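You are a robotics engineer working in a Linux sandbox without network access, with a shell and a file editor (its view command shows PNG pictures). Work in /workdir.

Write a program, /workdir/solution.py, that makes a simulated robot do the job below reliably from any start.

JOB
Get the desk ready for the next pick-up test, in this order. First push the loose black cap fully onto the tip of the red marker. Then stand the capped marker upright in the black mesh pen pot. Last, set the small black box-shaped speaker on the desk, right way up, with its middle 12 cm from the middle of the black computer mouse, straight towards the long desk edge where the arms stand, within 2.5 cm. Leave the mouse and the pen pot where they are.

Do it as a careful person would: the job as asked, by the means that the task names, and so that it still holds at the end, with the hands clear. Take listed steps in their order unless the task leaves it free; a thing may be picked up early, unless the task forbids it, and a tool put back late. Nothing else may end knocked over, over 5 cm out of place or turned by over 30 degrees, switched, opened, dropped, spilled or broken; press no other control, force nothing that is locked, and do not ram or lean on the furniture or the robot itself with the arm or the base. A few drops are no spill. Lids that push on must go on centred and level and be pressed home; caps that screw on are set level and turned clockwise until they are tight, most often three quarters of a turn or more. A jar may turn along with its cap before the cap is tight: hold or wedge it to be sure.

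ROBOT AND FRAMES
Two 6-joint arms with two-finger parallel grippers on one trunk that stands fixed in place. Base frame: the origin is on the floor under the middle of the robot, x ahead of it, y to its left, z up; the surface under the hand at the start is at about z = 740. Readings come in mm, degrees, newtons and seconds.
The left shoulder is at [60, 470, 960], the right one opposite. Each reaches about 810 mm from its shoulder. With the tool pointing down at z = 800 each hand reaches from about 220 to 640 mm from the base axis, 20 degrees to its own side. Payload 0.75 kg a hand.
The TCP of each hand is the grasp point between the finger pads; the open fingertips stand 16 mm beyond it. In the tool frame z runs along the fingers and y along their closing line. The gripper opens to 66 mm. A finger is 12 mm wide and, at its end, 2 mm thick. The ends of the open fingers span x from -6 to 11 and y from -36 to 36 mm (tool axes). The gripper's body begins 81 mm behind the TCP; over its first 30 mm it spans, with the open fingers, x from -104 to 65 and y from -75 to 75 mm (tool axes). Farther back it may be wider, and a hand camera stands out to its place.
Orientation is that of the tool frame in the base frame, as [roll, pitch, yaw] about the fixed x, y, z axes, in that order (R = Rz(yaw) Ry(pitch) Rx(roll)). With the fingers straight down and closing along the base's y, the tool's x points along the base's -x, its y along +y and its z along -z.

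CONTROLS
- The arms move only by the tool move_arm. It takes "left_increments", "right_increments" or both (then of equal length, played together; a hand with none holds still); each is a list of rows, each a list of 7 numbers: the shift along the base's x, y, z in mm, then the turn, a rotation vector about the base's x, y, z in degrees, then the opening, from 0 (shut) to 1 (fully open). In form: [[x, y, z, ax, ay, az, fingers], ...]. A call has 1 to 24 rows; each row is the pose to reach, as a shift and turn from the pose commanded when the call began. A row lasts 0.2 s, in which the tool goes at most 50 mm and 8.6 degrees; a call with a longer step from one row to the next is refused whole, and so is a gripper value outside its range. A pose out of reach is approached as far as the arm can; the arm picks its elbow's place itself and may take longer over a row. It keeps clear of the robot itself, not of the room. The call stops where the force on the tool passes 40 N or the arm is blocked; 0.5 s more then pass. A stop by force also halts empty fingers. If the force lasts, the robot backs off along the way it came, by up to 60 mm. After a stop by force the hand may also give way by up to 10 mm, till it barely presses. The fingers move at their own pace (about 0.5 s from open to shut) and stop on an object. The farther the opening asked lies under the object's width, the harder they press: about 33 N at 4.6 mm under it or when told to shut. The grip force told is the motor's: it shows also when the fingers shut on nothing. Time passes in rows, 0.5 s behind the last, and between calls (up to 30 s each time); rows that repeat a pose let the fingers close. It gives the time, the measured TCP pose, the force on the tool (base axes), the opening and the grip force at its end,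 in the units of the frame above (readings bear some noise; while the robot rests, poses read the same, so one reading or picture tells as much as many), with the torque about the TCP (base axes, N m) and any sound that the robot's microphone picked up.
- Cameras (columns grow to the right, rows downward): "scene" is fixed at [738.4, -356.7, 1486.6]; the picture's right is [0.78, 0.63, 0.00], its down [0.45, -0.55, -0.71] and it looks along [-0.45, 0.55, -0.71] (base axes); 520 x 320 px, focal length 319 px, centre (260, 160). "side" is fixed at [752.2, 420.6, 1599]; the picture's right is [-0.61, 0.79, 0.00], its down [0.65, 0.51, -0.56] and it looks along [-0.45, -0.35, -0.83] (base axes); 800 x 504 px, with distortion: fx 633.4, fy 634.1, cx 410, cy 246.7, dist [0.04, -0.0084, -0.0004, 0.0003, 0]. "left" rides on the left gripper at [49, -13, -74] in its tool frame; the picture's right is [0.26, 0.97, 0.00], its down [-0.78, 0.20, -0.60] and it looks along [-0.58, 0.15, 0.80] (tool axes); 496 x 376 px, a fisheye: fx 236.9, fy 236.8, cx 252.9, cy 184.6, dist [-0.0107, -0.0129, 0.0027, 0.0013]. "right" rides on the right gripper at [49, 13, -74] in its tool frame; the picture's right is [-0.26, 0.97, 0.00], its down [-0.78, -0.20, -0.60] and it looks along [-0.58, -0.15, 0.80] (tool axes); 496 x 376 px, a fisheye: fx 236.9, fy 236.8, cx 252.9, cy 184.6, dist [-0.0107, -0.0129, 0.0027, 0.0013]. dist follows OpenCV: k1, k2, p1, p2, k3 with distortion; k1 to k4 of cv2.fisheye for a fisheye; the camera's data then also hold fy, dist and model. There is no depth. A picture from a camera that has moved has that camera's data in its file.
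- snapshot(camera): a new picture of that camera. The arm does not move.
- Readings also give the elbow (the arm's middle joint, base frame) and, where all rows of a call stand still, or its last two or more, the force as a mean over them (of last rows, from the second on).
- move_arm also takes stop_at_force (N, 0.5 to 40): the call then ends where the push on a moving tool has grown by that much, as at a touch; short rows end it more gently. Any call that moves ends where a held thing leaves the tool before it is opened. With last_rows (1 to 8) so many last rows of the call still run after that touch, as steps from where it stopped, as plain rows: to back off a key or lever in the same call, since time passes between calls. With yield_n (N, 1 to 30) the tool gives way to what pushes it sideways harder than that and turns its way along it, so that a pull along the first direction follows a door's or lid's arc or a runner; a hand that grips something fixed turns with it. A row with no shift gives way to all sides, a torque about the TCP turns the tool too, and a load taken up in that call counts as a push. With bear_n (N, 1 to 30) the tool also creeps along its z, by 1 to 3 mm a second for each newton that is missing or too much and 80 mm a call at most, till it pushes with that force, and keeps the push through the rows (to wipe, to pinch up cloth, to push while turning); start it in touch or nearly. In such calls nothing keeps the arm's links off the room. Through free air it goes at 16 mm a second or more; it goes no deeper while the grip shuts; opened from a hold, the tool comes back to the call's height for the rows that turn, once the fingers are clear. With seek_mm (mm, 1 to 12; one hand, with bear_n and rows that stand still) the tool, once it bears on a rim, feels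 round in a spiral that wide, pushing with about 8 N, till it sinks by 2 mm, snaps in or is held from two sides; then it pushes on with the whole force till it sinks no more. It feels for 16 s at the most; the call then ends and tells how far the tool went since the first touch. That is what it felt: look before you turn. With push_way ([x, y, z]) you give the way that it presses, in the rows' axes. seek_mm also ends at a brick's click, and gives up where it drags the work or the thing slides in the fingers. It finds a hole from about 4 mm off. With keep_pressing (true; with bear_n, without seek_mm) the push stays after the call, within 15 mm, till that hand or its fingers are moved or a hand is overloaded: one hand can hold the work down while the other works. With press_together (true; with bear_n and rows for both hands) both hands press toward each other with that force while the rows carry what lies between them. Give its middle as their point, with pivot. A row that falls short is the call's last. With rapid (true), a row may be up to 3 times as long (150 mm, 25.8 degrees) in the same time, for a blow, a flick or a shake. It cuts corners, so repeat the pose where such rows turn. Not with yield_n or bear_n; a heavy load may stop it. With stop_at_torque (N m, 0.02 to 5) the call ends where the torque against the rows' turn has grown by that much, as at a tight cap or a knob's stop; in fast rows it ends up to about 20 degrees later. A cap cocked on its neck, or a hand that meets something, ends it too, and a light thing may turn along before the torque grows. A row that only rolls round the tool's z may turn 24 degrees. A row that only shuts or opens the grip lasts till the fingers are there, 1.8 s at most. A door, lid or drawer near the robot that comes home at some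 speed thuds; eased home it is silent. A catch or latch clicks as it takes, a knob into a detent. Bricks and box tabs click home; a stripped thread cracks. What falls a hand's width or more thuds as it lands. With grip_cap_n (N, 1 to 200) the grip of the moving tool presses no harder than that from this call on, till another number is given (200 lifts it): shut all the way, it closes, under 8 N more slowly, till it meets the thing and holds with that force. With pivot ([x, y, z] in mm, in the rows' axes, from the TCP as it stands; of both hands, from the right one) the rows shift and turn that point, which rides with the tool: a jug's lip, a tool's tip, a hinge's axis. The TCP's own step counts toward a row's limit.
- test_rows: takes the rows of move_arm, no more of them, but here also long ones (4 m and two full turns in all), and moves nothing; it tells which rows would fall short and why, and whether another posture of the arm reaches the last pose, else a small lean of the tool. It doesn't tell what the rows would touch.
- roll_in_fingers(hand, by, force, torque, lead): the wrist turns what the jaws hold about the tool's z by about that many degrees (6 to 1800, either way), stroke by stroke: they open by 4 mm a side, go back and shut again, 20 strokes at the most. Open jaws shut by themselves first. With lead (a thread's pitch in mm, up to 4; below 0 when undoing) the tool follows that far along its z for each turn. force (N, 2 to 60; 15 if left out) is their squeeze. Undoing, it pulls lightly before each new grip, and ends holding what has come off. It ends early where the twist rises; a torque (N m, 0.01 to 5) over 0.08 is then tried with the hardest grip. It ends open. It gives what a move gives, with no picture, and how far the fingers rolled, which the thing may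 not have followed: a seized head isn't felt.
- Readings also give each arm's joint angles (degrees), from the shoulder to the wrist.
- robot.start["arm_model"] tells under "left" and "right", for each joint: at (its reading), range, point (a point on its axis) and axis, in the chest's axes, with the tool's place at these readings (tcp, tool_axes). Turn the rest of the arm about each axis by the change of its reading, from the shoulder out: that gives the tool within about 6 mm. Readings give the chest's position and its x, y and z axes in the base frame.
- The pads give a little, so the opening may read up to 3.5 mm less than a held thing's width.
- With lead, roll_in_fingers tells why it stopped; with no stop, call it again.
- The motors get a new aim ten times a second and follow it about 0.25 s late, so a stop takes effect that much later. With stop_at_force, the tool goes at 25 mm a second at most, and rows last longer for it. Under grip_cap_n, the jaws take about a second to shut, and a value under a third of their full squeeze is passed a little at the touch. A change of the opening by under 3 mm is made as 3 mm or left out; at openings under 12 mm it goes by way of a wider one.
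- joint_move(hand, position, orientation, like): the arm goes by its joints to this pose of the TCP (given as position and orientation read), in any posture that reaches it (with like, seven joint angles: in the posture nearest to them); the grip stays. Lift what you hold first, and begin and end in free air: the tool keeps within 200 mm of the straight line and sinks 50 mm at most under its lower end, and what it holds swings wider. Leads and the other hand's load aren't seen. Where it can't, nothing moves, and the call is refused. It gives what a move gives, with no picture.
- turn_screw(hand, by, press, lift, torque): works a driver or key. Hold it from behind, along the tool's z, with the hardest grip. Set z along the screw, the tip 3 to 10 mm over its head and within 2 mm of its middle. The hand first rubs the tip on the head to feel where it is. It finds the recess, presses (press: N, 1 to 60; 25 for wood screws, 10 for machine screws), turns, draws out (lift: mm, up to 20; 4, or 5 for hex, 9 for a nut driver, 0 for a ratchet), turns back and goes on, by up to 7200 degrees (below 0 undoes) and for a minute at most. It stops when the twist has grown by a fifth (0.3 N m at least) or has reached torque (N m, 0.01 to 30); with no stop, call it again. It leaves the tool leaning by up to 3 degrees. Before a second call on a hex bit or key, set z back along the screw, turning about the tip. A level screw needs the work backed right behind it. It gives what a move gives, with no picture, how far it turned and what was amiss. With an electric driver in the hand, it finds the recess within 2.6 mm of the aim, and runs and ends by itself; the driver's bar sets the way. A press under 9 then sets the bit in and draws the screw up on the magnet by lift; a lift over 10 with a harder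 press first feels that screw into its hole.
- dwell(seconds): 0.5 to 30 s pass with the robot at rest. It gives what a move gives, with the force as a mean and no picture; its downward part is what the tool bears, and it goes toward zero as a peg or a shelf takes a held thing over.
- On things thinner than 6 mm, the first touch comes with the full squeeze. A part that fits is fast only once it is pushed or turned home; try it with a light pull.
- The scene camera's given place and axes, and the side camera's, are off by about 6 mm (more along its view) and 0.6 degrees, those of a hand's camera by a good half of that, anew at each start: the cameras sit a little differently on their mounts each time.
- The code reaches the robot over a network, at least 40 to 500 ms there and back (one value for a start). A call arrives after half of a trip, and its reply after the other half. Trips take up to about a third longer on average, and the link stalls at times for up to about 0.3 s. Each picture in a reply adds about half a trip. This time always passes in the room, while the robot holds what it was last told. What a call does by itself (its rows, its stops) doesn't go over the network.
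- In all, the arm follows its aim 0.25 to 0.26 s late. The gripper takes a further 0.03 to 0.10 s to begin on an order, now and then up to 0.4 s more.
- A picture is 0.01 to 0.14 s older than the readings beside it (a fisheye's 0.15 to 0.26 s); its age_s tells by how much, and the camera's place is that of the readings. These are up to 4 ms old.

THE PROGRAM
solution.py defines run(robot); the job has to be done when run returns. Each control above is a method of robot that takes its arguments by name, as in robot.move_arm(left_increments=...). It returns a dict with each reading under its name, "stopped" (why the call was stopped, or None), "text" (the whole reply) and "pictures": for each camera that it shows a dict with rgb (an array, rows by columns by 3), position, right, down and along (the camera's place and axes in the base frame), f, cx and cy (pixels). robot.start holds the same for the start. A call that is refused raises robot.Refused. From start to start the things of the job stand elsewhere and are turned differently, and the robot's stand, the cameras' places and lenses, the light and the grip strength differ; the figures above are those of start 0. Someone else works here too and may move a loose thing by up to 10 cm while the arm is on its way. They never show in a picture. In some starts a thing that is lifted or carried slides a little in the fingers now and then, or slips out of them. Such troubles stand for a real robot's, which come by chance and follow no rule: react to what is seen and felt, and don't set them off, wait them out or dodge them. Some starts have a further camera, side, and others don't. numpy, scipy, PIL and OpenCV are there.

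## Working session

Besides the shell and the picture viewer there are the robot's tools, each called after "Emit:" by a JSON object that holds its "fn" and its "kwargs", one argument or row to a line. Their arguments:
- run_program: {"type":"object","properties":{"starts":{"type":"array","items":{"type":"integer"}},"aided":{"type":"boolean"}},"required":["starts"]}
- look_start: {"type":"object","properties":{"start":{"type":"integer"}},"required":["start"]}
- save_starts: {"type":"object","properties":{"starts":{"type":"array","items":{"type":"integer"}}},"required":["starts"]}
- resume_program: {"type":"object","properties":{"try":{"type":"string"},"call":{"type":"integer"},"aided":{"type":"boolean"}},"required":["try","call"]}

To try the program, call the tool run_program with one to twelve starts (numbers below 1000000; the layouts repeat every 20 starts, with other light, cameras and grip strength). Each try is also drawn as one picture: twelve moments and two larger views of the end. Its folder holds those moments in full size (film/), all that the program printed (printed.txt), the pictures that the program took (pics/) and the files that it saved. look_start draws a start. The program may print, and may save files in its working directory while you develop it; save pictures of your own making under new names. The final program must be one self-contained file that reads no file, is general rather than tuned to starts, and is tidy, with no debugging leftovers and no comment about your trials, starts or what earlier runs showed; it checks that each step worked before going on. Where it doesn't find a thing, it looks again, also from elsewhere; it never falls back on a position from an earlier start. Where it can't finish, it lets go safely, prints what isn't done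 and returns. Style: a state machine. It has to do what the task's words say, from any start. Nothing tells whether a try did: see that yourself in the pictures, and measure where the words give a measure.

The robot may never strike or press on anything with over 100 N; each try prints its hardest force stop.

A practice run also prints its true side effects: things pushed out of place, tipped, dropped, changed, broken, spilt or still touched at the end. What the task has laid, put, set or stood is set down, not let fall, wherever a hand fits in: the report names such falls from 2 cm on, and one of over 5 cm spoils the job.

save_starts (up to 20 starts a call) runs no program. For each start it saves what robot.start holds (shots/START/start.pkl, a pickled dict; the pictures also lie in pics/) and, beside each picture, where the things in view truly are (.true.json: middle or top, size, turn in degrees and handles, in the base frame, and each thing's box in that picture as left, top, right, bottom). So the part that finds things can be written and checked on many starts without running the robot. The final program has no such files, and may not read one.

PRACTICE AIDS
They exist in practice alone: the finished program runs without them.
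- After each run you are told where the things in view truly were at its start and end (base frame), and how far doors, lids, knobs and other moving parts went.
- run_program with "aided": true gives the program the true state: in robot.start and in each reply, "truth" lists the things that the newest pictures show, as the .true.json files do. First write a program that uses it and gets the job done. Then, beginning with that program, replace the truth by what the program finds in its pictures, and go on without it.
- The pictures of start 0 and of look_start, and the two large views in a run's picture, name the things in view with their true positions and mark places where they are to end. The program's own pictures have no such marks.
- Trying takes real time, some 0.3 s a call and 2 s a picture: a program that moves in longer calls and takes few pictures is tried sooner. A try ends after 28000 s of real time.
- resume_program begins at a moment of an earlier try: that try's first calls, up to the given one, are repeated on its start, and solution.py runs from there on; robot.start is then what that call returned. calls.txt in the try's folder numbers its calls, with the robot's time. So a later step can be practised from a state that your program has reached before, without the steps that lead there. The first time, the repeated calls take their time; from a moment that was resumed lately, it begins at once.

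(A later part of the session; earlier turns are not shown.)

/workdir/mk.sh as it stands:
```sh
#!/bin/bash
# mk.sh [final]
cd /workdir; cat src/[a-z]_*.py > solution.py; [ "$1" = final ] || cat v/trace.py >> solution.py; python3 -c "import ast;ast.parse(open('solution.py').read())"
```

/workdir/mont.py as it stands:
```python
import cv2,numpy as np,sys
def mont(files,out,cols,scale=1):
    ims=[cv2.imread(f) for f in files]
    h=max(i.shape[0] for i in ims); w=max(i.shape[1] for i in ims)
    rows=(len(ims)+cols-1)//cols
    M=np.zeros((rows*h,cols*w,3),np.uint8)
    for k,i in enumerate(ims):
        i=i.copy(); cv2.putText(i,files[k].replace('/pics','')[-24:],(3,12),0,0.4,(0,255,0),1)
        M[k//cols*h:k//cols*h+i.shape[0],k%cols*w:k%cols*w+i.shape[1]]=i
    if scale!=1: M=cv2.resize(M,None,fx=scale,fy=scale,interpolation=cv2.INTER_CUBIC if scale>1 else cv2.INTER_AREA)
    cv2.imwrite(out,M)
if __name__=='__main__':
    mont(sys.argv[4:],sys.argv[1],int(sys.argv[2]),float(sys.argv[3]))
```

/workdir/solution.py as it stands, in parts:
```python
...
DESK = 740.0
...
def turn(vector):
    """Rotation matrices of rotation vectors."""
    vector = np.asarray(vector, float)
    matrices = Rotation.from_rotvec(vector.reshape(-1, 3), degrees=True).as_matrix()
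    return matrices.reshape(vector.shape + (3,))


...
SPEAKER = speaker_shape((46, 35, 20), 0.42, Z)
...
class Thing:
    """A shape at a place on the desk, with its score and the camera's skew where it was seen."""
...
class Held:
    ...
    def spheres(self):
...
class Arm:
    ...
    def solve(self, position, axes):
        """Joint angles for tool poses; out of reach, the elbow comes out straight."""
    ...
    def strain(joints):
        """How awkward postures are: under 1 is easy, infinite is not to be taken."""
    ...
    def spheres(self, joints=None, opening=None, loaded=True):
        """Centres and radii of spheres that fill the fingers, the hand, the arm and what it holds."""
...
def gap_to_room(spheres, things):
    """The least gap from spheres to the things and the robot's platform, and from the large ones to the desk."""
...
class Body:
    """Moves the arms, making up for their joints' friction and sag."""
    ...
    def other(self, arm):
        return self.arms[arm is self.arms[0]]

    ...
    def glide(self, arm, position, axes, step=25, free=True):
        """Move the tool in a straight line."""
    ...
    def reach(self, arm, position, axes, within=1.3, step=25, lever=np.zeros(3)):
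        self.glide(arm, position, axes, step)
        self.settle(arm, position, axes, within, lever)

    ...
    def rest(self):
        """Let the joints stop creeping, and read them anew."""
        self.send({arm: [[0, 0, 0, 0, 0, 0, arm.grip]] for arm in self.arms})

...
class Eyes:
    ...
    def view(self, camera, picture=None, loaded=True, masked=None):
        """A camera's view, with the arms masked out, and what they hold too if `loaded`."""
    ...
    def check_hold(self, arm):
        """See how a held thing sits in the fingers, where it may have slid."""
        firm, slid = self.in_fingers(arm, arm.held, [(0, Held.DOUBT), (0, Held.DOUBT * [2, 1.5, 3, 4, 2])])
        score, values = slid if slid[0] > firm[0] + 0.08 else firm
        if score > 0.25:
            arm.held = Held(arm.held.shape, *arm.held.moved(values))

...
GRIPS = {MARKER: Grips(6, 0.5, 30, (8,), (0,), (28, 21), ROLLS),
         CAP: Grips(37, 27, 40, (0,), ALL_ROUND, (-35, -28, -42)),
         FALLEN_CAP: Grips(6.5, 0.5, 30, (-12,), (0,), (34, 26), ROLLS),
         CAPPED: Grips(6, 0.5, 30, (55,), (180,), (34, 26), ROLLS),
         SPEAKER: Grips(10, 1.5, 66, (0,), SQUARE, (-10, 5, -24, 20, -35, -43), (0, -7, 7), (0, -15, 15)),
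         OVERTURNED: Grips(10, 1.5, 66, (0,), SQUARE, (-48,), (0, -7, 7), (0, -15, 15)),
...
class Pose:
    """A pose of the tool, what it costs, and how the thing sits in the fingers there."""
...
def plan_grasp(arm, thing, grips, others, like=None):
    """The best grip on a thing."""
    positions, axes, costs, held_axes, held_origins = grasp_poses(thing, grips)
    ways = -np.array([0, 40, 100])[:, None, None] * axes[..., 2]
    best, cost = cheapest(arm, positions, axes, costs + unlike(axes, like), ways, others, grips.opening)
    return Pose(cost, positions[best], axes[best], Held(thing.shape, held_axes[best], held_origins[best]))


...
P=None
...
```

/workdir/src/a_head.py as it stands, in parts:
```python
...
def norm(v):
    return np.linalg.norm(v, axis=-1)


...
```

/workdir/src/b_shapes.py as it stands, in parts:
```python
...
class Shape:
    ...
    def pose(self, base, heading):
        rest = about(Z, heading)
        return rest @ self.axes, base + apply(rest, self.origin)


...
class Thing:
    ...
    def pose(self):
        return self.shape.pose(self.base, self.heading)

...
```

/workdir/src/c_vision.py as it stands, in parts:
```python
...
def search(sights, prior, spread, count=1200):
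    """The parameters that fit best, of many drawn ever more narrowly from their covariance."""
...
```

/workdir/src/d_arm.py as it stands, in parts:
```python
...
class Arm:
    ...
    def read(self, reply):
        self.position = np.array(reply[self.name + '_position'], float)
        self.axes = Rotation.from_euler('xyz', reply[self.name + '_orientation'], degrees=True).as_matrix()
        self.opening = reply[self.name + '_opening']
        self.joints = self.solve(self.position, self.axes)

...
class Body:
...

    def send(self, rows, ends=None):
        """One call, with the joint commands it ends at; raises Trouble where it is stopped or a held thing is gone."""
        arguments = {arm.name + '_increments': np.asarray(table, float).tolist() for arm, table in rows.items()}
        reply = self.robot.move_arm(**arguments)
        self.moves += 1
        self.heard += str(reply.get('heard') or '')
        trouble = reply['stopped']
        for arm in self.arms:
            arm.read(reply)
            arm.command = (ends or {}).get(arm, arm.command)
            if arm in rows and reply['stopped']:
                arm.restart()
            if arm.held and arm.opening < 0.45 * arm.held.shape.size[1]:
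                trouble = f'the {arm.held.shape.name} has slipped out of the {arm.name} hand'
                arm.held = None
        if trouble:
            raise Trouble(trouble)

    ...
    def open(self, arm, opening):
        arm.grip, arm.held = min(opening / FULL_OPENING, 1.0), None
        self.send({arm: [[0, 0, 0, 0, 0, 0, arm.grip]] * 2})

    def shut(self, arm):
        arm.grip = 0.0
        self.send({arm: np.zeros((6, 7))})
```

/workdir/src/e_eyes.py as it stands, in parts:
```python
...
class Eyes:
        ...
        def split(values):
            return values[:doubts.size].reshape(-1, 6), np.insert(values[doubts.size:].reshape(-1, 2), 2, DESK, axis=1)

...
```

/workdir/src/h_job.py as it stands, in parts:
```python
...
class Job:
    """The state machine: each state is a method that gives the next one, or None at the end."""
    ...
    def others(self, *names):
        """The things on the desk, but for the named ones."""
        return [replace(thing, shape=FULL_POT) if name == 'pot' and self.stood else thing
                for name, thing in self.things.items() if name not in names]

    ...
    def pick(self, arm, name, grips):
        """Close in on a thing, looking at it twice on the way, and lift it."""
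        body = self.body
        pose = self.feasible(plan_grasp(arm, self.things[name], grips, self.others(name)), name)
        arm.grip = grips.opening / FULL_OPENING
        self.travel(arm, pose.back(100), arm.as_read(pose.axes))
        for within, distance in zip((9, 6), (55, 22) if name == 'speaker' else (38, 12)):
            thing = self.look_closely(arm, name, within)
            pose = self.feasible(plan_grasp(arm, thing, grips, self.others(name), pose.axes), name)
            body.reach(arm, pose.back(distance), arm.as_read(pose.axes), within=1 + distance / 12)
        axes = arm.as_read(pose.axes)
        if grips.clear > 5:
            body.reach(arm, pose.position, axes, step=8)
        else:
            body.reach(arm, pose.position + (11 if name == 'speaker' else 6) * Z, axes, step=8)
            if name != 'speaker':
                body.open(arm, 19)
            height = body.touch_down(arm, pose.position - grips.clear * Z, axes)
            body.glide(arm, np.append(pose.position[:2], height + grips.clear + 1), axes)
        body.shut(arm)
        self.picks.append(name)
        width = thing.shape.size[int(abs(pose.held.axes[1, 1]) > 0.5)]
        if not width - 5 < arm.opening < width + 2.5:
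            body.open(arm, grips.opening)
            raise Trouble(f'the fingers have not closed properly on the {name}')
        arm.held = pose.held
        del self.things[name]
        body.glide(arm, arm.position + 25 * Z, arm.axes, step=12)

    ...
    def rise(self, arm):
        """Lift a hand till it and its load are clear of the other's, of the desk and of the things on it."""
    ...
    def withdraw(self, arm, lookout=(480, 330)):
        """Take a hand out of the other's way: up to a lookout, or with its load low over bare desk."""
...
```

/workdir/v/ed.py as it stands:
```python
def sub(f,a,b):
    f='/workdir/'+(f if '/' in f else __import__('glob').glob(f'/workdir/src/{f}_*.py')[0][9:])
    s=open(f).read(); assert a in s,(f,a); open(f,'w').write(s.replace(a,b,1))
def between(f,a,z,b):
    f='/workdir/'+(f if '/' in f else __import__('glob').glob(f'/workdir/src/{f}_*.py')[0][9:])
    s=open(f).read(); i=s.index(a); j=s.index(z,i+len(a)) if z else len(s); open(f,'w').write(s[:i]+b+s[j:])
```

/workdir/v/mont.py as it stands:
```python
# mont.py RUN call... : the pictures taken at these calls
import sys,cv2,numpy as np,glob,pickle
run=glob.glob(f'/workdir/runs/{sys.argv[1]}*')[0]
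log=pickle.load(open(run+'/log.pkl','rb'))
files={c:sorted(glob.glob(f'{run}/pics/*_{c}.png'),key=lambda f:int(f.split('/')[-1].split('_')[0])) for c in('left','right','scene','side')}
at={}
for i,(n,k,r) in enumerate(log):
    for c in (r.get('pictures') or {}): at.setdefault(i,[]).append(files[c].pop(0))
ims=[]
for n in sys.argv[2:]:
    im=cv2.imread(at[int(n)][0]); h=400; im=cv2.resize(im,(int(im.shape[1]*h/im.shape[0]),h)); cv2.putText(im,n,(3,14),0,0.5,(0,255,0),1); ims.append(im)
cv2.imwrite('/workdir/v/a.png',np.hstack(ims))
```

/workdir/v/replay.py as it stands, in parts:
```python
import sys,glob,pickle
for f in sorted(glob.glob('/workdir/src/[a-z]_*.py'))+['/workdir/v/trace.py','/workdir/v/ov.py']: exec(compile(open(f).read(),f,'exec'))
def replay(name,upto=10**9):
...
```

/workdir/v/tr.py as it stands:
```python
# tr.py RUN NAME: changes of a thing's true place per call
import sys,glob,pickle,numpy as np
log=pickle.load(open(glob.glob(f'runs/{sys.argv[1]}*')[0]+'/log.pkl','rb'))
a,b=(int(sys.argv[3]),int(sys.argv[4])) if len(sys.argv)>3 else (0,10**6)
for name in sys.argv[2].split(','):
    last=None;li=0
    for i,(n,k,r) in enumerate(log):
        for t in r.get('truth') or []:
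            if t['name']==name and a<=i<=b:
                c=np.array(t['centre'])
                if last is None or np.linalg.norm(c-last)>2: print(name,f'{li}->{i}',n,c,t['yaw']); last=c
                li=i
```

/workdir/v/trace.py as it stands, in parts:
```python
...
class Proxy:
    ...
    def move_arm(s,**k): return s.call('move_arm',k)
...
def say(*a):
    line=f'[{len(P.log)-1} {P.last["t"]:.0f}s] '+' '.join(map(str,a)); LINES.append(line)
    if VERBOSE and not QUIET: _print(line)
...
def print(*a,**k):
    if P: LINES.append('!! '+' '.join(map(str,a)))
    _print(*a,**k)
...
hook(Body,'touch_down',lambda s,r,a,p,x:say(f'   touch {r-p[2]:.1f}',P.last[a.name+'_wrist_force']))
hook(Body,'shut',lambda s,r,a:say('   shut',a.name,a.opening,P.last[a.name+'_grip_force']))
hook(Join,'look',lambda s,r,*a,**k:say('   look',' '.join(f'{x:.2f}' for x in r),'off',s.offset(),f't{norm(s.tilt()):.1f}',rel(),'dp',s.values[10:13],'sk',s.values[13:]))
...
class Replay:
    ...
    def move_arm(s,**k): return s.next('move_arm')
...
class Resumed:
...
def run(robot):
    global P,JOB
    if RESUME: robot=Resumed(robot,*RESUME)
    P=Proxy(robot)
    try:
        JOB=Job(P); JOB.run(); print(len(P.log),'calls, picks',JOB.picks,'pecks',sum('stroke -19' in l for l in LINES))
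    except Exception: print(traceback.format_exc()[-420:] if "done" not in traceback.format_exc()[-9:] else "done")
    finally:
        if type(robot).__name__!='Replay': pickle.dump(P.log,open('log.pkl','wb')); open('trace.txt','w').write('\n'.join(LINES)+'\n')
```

```bash
cd /workdir; python3 v/tr.py 035_start46 'small speaker' 272 300 | head -8;  python3 v/tr.py 035_start41 'small speaker' 268 360; sed -n '/^\[356 /,$p' runs/035_start41/trace.txt | grep -v "seen\|red_in" | cut -c1-130 | head -20; python3 v/mont.py 035_start46 257 275 280; cp v/a.png v/b.png; python3 v/mont.py 035_start41 263 275 280; python3 -c "
import cv2,numpy as np
a=cv2.imread('v/b.png');b=cv2.imread('v/a.png');w=max(a.shape[1],b.shape[1])
f=lambda i:np.pad(i,((0,0),(0,w-i.shape[1]),(0,0)))
cv2.imwrite('v/a.png',np.vstack([f(a),f(b)]))"; grep -n "in_fing" runs/035_start41/trace.txt | sed -n '5,7p' | cut -c1-200; grep "^2[67][0-9]" runs/035_start41/calls.txt | cut -c1-60 | head -20 | tr '\n' ';'
```

```text
small speaker 0->272 move_arm [509. -57. 758.] 121.0
small speaker 272->273 move_arm [511. -63. 770.] 121.0
small speaker 273->274 move_arm [511. -60. 764.] 121.0
small speaker 275->276 move_arm [502. -64. 763.] 122.0
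small speaker 276->277 move_arm [485. -40. 823.] 121.0
small speaker 281->282 move_arm [ 323.  234. 1001.] 142.0
small speaker 288->289 snapshot [ 322.  236. 1001.] 142.0
small speaker 291->292 move_arm [427. 156. 983.] 142.0
small speaker 0->268 move_arm [388. -84. 752.] 145.0
small speaker 268->269 move_arm [390. -85. 752.] 145.0
small speaker 271->272 move_arm [392. -78. 751.] 140.0
small speaker 272->273 move_arm [391. -77. 762.] 140.0
small speaker 273->274 move_arm [390. -78. 766.] 140.0
small speaker 275->276 move_arm [397. -70. 766.] 140.0
small speaker 276->277 move_arm [371. -51. 819.] 140.0
small speaker 281->282 move_arm [ 331.  258. 1005.] 136.0
small speaker 286->287 move_arm [ 330.  259. 1003.] 136.0
small speaker 291->292 move_arm [445. 188. 989.] 140.0
small speaker 306->307 move_arm [334. 254. 840.] 56.0
small speaker 311->312 move_arm [341. 210. 803.] 57.0
small speaker 316->317 move_arm [327. 250. 992.] 135.0
small speaker 323->324 snapshot [327. 250. 995.] 135.0
small speaker 326->327 move_arm [444. 186. 985.] 141.0
small speaker 336->337 move_arm [287. 198. 999.] 127.0
small speaker 346->347 move_arm [378. 328. 992.] 154.0
small speaker 356->357 move_arm [330. 260. 992.] 141.0
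!! survey: not in sight: speaker
[356 572s] == recover
[356 572s] == survey
[371 599s]    facing SPEAKER 151 true 142.0 34
[396 642s]    facing SPEAKER 3 true 156.0 33
[396 642s] == take speaker left inf (-10,) []
!! fetch_speaker: the hand cannot get at the speaker
[396 642s] == recover
[396 642s] == survey
[411 669s]    facing SPEAKER 152 true 144.0 34
!! survey: not in sight: speaker
[436 711s] == recover
[436 711s] == survey
[457 756s]    heard thud
[466 764s] == take speaker left 3.4 (-43,) []
[476 782s]    close spe [402. 173.] h155 s0.68 e[-11.   4.] z-5 skew [-2.7  4.4  1.7]
[482 790s]    close spe [404. 171.] h153 s0.64 e[-9.  2.] z-4 skew [-4.1  4.2  1.4]
[492 805s]    touch -1.7 [-16.1, 9.8, 13.0]
[494 808s]    shut left 45.2 32.9
[495 809s] == place_speaker
59:[186 299s]    in_fingers [(0.79, array([ 0.3,  0. ,  1.1, -0.8,  0. ])), (0.79, array([ 0.8,  0.3,  2.1, -1.5,  0.2]))]
81:[263 416s]    in_fingers [(0.77, array([ 1. , -0.7, -2.8,  0.4, -0.6])), (0.81, array([-0.5, -0.8, -3.9,  0.9, -2.2]))]
83:[275 434s]    in_fingers [(0.64, array([ 0.1, -6.5,  0.1,  1.9, -0.9])), (0.54, array([-10. ,  -9.1, -11.4,  -2.8,  -5.7]))]
260 416.3 s snapshot;261 416.5 s snapshot;262 416.6 s snapshot;263 419.2 s snapshot;264 420.8 s move_arm;265 421.8 s move_arm;266 422.8 s move_arm;267 423.8 s move_arm;268 424.7 s move_arm;269 426.3 s move_arm;270 428.1 s move_arm;271 429.7 s move_arm;272 430.9 s move_arm;273 432.9 s move_arm;274 434.5 s move_arm;275 434.6 s snapshot;276 435.9 s move_arm;277 437.5 s move_arm;278 437.6 s snapshot;279 437.7 s snapshot;
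```

View /workdir/v/a.png

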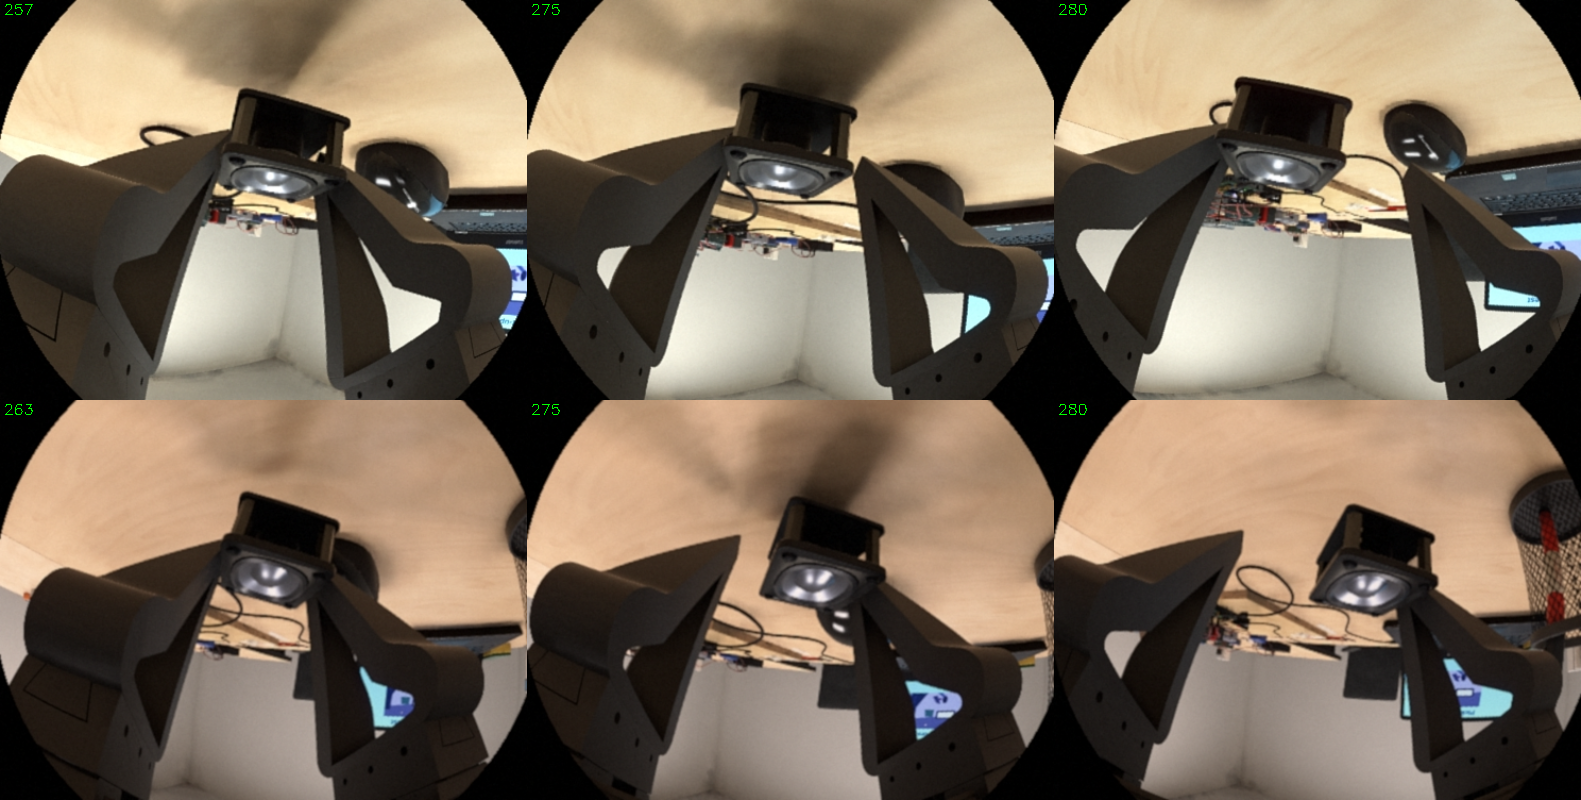

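```bash
cd /workdir; cat > v/stuck.py <<'E'
import glob,re,sys
for f in sorted(sum([glob.glob(f'/workdir/runs/{p}*/trace.txt') for p in sys.argv[1:]],[])):
    L=open(f).read().split('\n'); out=[]; cur=None
    for l in L:
        m=re.search(r'take speaker (\w)\w+ \S+ \((.*?)\)',l)
        if m: cur=[m[1],m[2][:4]]; out.append(cur); st=0; continue
        if '== take' in l: cur=None
        if cur is None: continue
        m=re.search(r'shut \w+ (\S+)',l)
        if m: cur.append(m[1]); st=1
        if 'touch' in l and st==1: st=2
        if 'in_fingers' in l and st==2:
            s=re.findall(r'\((-?\d\.\d+),',l); cur.append('STUCK' if float(s[0])>=float(s[1]) else 'ok')
    print(f.split('/')[-2],'|'.join(' '.join(o) for o in out if len(o)>2))
E
python3 v/stuck.py 025 026 027 030 032 033 034 035
```

```text
025_start7 
026_start27 
026_start7 
027_start10 r -43, 44.2 ok|r 5, 31.8 ok|r 5, 34.0 ok|r 5, 32.1 ok|r 5, 31.5 ok|r 5, 32.2 ok|r 5, 32.2 ok|r 5, 31.6 ok|r 5, 31.6 ok|r 5, 31.6 ok|r 5, 31.6 ok|r 5, 31.9 ok|r 5, 32.4 ok|r 5, 31.5 ok|r 5, 32.4 ok|r 5, 31.6 ok|r 5, 32.2 ok|r 5, 32.5 ok|r 5, 31.6 ok|r 5, 31.8 ok|r 5, 32.2 ok|r 5, 32.2 ok
027_start11 r -43, 44.2 ok
027_start12 l -43, 36.8 ok|r -10, 33.2 ok
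027_start13 l -43, 34.0 ok
027_start14 r -43, 34.3 STUCK ok|r 20, 32.0 ok
030_start10 l -10, 33.6 ok|r -10, 32.9 ok|r -10, 31.6 ok
030_start15 l -10, 33.1 ok|r -10, 31.7 ok
030_start16 r -35, 33.3 ok
030_start18 l -35, 43.9 ok|r -10, 33.1|r -10, 43.6 ok
030_start19 l -43, 34.5 ok|r -10, 33.3 ok
030_start3 l -10, 47.1 ok|r -10, 32.2 ok
032_start20 l -48, 33.3 ok|l 42, 33.3|r -48, 33.7 ok|r 42, 33.7 ok|r -48, 34.0 ok|r 42, 33.7 ok|r -48, 33.7 ok|r 42, 33.7 ok|r -48, 33.7 ok|r 42, 33.3 ok|r -10, 31.7 ok
032_start24 l -48, 33.2 ok|r 42, 33.6 ok|r -48, 33.6 ok|r 42, 33.4 ok|r -10, 31.7 ok|l -24, 46.7 ok
033_start21 
033_start22 l -24, 33.1 ok
033_start23 
034_start23 
034_start25 r -43, 45.0 ok
034_start28 l -43, 33.2 ok
035_start40 l -24, 33.2 ok
035_start41 l -35, 33.3 STUCK|l -43, 45.2 ok|r -10, 33.1 ok
035_start42 l -24, 33.4 ok
035_start44 l -35, 33.3 ok
035_start46 l -43, 33.6 STUCK
035_start47 l -24, 33.0 ok
035_start49 r -43, 34.5 STUCK ok
035_start51 r -35, 45.2 ok
035_start52 
035_start53 l -43, 36.0 ok
035_start54 r -43, 35.8 ok|r -10, 31.8 ok
035_start57 l -10, 33.5 STUCK ok|r -10, 31.9 ok
```

```bash
cd /workdir; cp -r src src_035; python3 - <<'E'
exec(open('v/ed.py').read())
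sub('v/trace.py',"    if RESUME: robot=Resumed(robot,*RESUME)","""    if RESUME:
        key=lambda r:np.r_[r['left_position'],r['right_position']]
        robot=Resumed(robot,*(RESUME if isinstance(RESUME,tuple) else min(RESUME,key=lambda e:norm(key(Replay(e[0]).log[e[1]][2])-key(robot.start)))))""")
sub('d',"def send(self, rows, ends=None):","def send(self, rows, ends=None, **options):")
sub('d',"self.robot.move_arm(**arguments)","self.robot.move_arm(**arguments, **options)")
sub('d',"""    def shut(self, arm):
        arm.grip = 0.0
        self.send({arm: np.zeros((6, 7))})""","""    def shut(self, arm, force):
        arm.grip = 0.0
        self.send({arm: np.zeros((8, 7))}, grip_cap_n=force)""")
sub('h',"        body.shut(arm)\n","        body.shut(arm, 11 if name == 'speaker' else 200)    # a hard grip wedges a finger in the speaker's frame\n")
sub('v/trace.py',"lambda s,r,a:say('   shut'","lambda s,r,a,*f:say('   shut'")
E
for s in 41 46 49 57; do grep -m3 "shut" runs/035_start$s/trace.txt | tail -1;  grep -A40 -m1 "take speaker" runs/035_start$s/trace.txt | grep -m1 shut; done
cat > dev/x14.py <<'E'
RESUME=[('035_start41',249),('035_start46',244),('035_start49',189),('035_start57',0)]
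_l=Job.let_go
def let_go(s,arm,pose,o):
    _l(s,arm,pose,o)
    if pose.held.shape.name=='speaker': raise Exception('done')
Job.let_go=let_go
E
```

```text
[118 204s]    shut right 11.9 33.0
[250 397s]    shut left 33.3 33.0
[245 409s]    shut left 33.6 33.3
[245 409s]    shut left 33.6 33.3
[181 277s]    shut right 34.5 25.0
[181 277s]    shut right 34.5 25.0
[196 304s]    shut left 33.5 26.7
[196 304s]    shut left 33.5 26.7
```

```bash
cd /workdir; sed -i "s/('035_start49',189),('035_start57',0)/('035_start49',180),('035_start57',195)/" dev/x14.py; ./mk.sh; cat dev/x14.py >> solution.py
```

```text
(no output)
```

Emit:
{"fn": "resume_program", "kwargs": {
  "try": "035_start41",
  "call": 249,
  "aided": true
}}

```text
start 41: the program ran to its end; ended at 464 s after 27 calls; force stops 0; side effects: speaker is still touched; picture: runs/036_start41/film.png
truly, at the start (base frame, mm): red marker middle [413.0, 0.0, 746.0], turned -90.0 degrees; pen pot middle [437.0, 79.0, 789.0], turned 167.0 degrees; small speaker middle [646.0, 113.0, 750.0], turned 170.0 degrees; desk top [595.0, -350.0, 740.0], turned -90.0 degrees; computer mouse middle [505.0, -84.0, 760.0], turned -89.0 degrees; red marker cap middle [500.0, -20.0, 765.0], turned -90.0 degrees; main mouse button middle [531.0, -71.0, 763.0], turned to -0.0 degrees (shut 0.0, open 2.0); menu mouse button middle [535.0, -96.0, 762.0], turned to -0.0 degrees (shut 0.0, open 2.0); scroll wheel middle [536.0, -83.0, 761.0], turned to -0.0 degrees (shut 0.0, open 360.0); mouse mat middle [520.0, 320.0, 742.0], turned -87.0 degrees
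truly, at the end (base frame, mm): red marker middle [431.0, 56.0, 807.0], turned -95.0 degrees; pen pot middle [437.0, 79.0, 789.0], turned 167.0 degrees; small speaker middle [374.0, -55.0, 819.0], turned 142.0 degrees; desk top [595.0, -350.0, 740.0], turned -90.0 degrees; computer mouse middle [505.0, -84.0, 760.0], turned -89.0 degrees; red marker cap middle [428.0, 46.0, 856.0], turned -95.0 degrees; main mouse button middle [531.0, -71.0, 763.0], turned to -0.0 degrees (shut 0.0, open 2.0); scroll wheel middle [536.0, -83.0, 761.0], turned to -0.0 degrees (shut 0.0, open 360.0); menu mouse button middle [535.0, -96.0, 762.0], turned to -0.0 degrees (shut 0.0, open 2.0); usb cable middle [665.0, -235.0, 747.0]; small usb plug middle [592.0, -362.0, 772.0], turned -2.0 degrees; wide tape strip middle [551.0, -526.0, 740.0], turned -90.0 degrees; plain tape flag middle [578.0, -552.0, 781.0], turned -107.0 degrees; wired breadboard middle [526.0, -594.0, 744.0], turned -70.0 degrees; input tape flag middle [583.0, -614.0, 817.0], turned -92.0 degrees; green circuit board middle [626.0, -443.0, 769.0], turned -92.0 degrees
truly, parts that move: main mouse button turns from 0 (shut) to 2 (open) degrees: -0 at the start, -0 to -0 on the way, -0 at the end; menu mouse button turns from 0 (shut) to 2 (open) degrees: -0 at the start, -0 to -0 on the way, -0 at the end; scroll wheel turns from 0 (shut) to 360 (open) degrees: -0 at the start, -0 to -0 on the way, -0 at the end; down arrow key slides from 0 (shut) to 2 (open) mm: -0 at the start, -0 to -0 on the way, -0 at the end; forward arrow key slides from 0 (shut) to 2 (open) mm: -0 at the start, -0 to -0 on the way, -0 at the end; back arrow key slides from 0 (shut) to 2 (open) mm: -0 at the start, -0 to -0 on the way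, -0 at the end; second ctrl key slides from 0 (shut) to 2 (open) mm: -0 at the start, -0 to -0 on the way, -0 at the end; second alt key slides from 0 (shut) to 2 (open) mm: -0 at the start, -0 to -0 on the way, -0 at the end
done
```

Emit:
{"fn": "resume_program", "kwargs": {
  "try": "035_start46",
  "call": 244,
  "aided": true
}}

```text
start 46: the program ran to its end; ended at 494 s after 34 calls; force stops 0; side effects: none; picture: runs/037_start46/film.png
truly, at the start (base frame, mm): red marker middle [413.0, 50.0, 746.0], turned -90.0 degrees; pen pot middle [291.0, 280.0, 789.0], turned -48.0 degrees; small speaker middle [495.0, 214.0, 750.0], turned 103.0 degrees; desk top [595.0, -300.0, 740.0], turned -90.0 degrees; computer mouse middle [641.0, -59.0, 760.0], turned -89.0 degrees; red marker cap middle [500.0, 30.0, 765.0], turned -90.0 degrees; main mouse button middle [667.0, -45.0, 763.0], turned to -0.0 degrees (shut 0.0, open 2.0); menu mouse button middle [671.0, -70.0, 762.0], turned to -0.0 degrees (shut 0.0, open 2.0); scroll wheel middle [672.0, -57.0, 761.0], turned to -0.0 degrees (shut 0.0, open 360.0); small usb plug middle [592.0, -312.0, 772.0], turned -2.0 degrees; usb cable middle [665.0, -185.0, 747.0]
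truly, at the end (base frame, mm): red marker middle [312.0, 288.0, 807.0], turned 19.0 degrees; pen pot middle [291.0, 280.0, 789.0], turned -48.0 degrees; small speaker middle [517.0, -59.0, 750.0], turned 119.0 degrees; desk top [595.0, -300.0, 740.0], turned -90.0 degrees; computer mouse middle [641.0, -59.0, 760.0], turned -89.0 degrees; main mouse button middle [667.0, -45.0, 763.0], turned to -0.0 degrees (shut 0.0, open 2.0); scroll wheel middle [672.0, -57.0, 761.0], turned to -0.0 degrees (shut 0.0, open 360.0); menu mouse button middle [671.0, -70.0, 762.0], turned to -0.0 degrees (shut 0.0, open 2.0); usb cable middle [665.0, -185.0, 747.0]; small usb plug middle [592.0, -312.0, 772.0], turned -2.0 degrees; down arrow key middle [820.0, -20.0, 760.0], slid to -0.0 (shut 0.0, open 2.0); forward arrow key middle [821.0, -39.0, 760.0], slid to -0.0 (shut 0.0, open 2.0); back arrow key middle [820.0, -1.0, 760.0], slid to -0.0 (shut 0.0, open 2.0); round power plug middle [645.0, -334.0, 774.0], turned -2.0 degrees; second ctrl key middle [825.0, 18.0, 760.0], slid to -0.0 (shut 0.0, open 2.0); up arrow key middle [830.0, -20.0, 760.0], slid to -0.0 (shut 0.0, open 2.0)
truly, parts that move: main mouse button turns from 0 (shut) to 2 (open) degrees: -0 at the start, -0 to -0 on the way, -0 at the end; menu mouse button turns from 0 (shut) to 2 (open) degrees: -0 at the start, -0 to -0 on the way, -0 at the end; scroll wheel turns from 0 (shut) to 360 (open) degrees: -0 at the start, -0 to -0 on the way, -0 at the end; back arrow key slides from 0 (shut) to 2 (open) mm: -0 at the start, -0 to -0 on the way, -0 at the end; down arrow key slides from 0 (shut) to 2 (open) mm: -0 at the start, -0 to -0 on the way, -0 at the end; second alt key slides from 0 (shut)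 to 2 (open) mm: -0 at the start, -0 to -0 on the way, -0 at the end; second ctrl key slides from 0 (shut) to 2 (open) mm: -0 at the start, -0 to -0 on the way, -0 at the end; space key slides from 0 (shut) to 2 (open) mm: -0 at the start, -0 to -0 on the way, -0 at the end
cap_marker: the cap does not come into line with the marker
done
```

```bash
cd /workdir; for r in 036_start41 037_start46; do tail -6 runs/$r/trace.txt | grep -v seen | cut -c1-170; done; grep -h "shut" runs/036_start41/trace.txt runs/037_start46/trace.txt | tail -12 | cut -c1-60; python3 - <<'E'
import cv2,glob,numpy as np
def last(run,cam,ks):
    f=sorted(glob.glob(f'/workdir/runs/{run}/pics/*_{cam}.png'),key=lambda f:int(f.split('/')[-1].split('_')[0]))
    return [f[k] for k in ks]
fs=last('036_start41','left',[-2,-1])+last('037_start46','left',[-2])
ims=[cv2.resize(cv2.imread(f)[60:230,150:390],None,fx=2.4,fy=2.4,interpolation=cv2.INTER_CUBIC) for f in fs]
im=np.hstack(ims); im=(255*(im/255.)**0.5).astype(np.uint8); cv2.imwrite('/workdir/v/a.png',im)
E
```

```text
[263 447s]    in_fingers [(0.77, array([ 0.6, -0.8, -1.7, -0.1, -0.4])), (0.65, array([-17.9,  -0.3, -16.5,  45.7,  -0.9]))]
[269 456s]    touch 3.1 [-0.6, 0.3, 9.4]
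[274 461s]    in_fingers [(0.63, array([ 0.1, -6.8, -0.2, -0.6, -0.5])), (0.35, array([  4.2,  -7.7, -16.4,  -1.4,   1.1]))]
!! done
[257 453s]    in_fingers [(0.72, array([-2.2, -0.1, -7. ,  5.1, -0. ])), (0.72, array([-3.6, -0.5, -7.8,  6.2, -0.1]))]
[267 476s]    touch -3.4 [-7.5, 8.1, 9.2]
[275 486s]    in_fingers [(0.51, array([ 10.3,   5.3,  -2.8, -10. ,   3. ])), (0.64, array([  0.3,   0.2, -10.9,  -2.6,  -1.5]))]
!! done
[23 42s]    shut right 10.1 33.1
[88 151s]    shut left 10.4 33.0
[118 204s]    shut right 11.9 33.0
[250 428s]    shut left 33.8 9.4
[30 65s]    shut right 10.4 33.1
[59 121s]    shut left 10.4 33.3
[245 441s]    shut left 34.5 8.8
```

View /workdir/v/a.png

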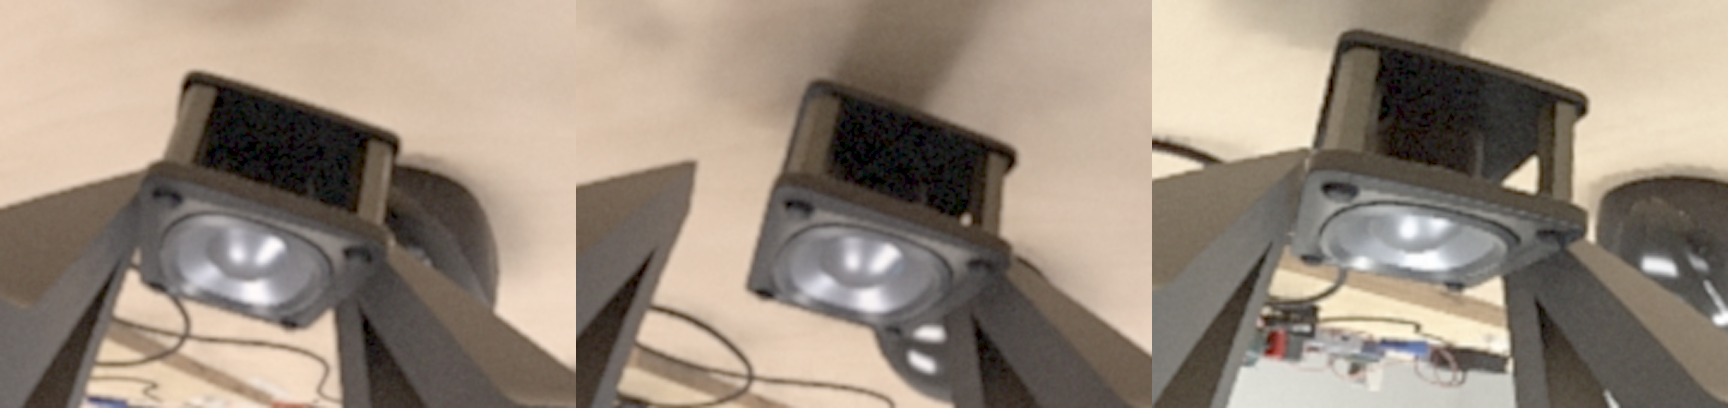

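```bash
cd /workdir; cat > dev/x15.py <<'E'
# pick and set down the speaker many times, with different heights and forces
RES=[]
FORCE=[200]
_sh=Body.shut
Body.shut=lambda s,a,f:_sh(s,a,FORCE[0])
def glance(s):
    s.eyes.views[ARM.name]=s.eyes.view(ARM.name)
def work_loose(s,arm,position,axes):
    body,held=s.body,arm.held
    foot=position+axes@held.origin
    y=axes[:,1]; x=np.cross(y,Z)
    rocks={'p+22':22*y,'p+12':12*y,'p-12':-12*y,'r+':12*x,'r-':-12*x,'y+':20*Z,'y-':-20*Z,'down':0*Z}
    rocks={k:(foot+turn(v)@(position-foot)-10*Z,turn(v)@axes) for k,v in rocks.items()}
    rocks={k:p for k,p in rocks.items() if np.isfinite(arm.strain(arm.solve(*p))) and gap_to_room(arm.spheres(arm.solve(*p),loaded=False),s.others('speaker'))>0 and (lambda c,r:(c[:,2]-r)[r>15].min())(*arm.spheres(arm.solve(*p)))>DESK-8}
    body.open(arm,arm.opening+13)
    for k in [*s.random.permutation(list(rocks))]*3+[None]:
        body.reach(arm,position+16*Z,axes,within=3,step=8)
        body.rest(); s.eyes.view(arm.name)
        free=P.T['small speaker']['centre'][2]<753
        if free or not k: RES[-1].append('free' if free else 'NEVER'); return
        RES[-1].append(str(k))
        for stage in ((position-3*Z,axes),rocks[k],(position,axes)): body.glide(arm,*stage,step=8,free=False)
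def begin(s):
    global ARM
    _b(s); Job.glance=lambda s:None
    s.random=np.random.default_rng(int(s.things['speaker'].heading*100)%10000)
    for n in range(36):
        t=P.T['small speaker']
        if t['tilt']>8: print('tilted'); break
        th=s.things['speaker']
        pitch=s.random.choice([-43,-35,-24,-10]); clear=round(s.random.uniform(0,5),1) if n%3 else 7; FORCE[0]=int(s.random.choice([200,200,11]))
        g=replace(GRIPS[SPEAKER],headings=(0,180),opening=54,pitches=(pitch,),clear=clear)
        c,ARM=min(((plan_grasp(a,th,g,s.others('speaker')).cost,a) for a in s.arms),key=lambda p:p[0])
        if c>15: continue
        Job.glance=glance
        try:
            s.withdraw(s.body.other(ARM)); s.pick(ARM,'speaker',g); RES.append([int(pitch),clear,FORCE[0],ARM.opening])
            pose=Pose(0,ARM.position-25*Z,turn(ARM.skew)@ARM.axes,ARM.held)
            s.eyes.check_hold(ARM)
            s.body.reach(ARM,pose.position+16*Z,ARM.axes,within=2,step=12); s.let_go(ARM,pose,54)
        except Trouble as e:
            RES.append(['trouble',str(e)[:30]]); s.things['speaker']=th; s.body.open(ARM,60); s.rise(ARM)
        s.eyes.view(ARM.name); t=P.T['small speaker']
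        s.things['speaker']=Thing(SPEAKER,np.array([*t['centre'][:2],DESK])+(th.base-T0)*[1,1,0] if n and 0 else np.array([*t['centre'][:2],DESK]),t['yaw'])
    pickle.dump(RES,open('res.pkl','wb'))
    raise Exception('done')
_b=Job.begin; Job.begin=begin; Job.work_loose=work_loose
E
sed -i 's/        if grips.clear > 5:/        if grips.clear > 8:/' src/h_job.py; ./mk.sh; cat dev/x15.py >> solution.py; grep -m1 -o "spe \[[^|]*" runs/035_start4[0679]/trace.txt
```

```text
runs/035_start40/trace.txt:spe [596. 205.] h119 s1.42 e[ 5. -4.] 
runs/035_start46/trace.txt:spe [493. 209.] h103 s1.59 e[-2. -5.] 
runs/035_start47/trace.txt:spe [522. 144.] h23 s1.46 e[1. 1.] 
runs/035_start49/trace.txt:spe [566. -65.] h24 s0.99 e[-4.  4.] 
```

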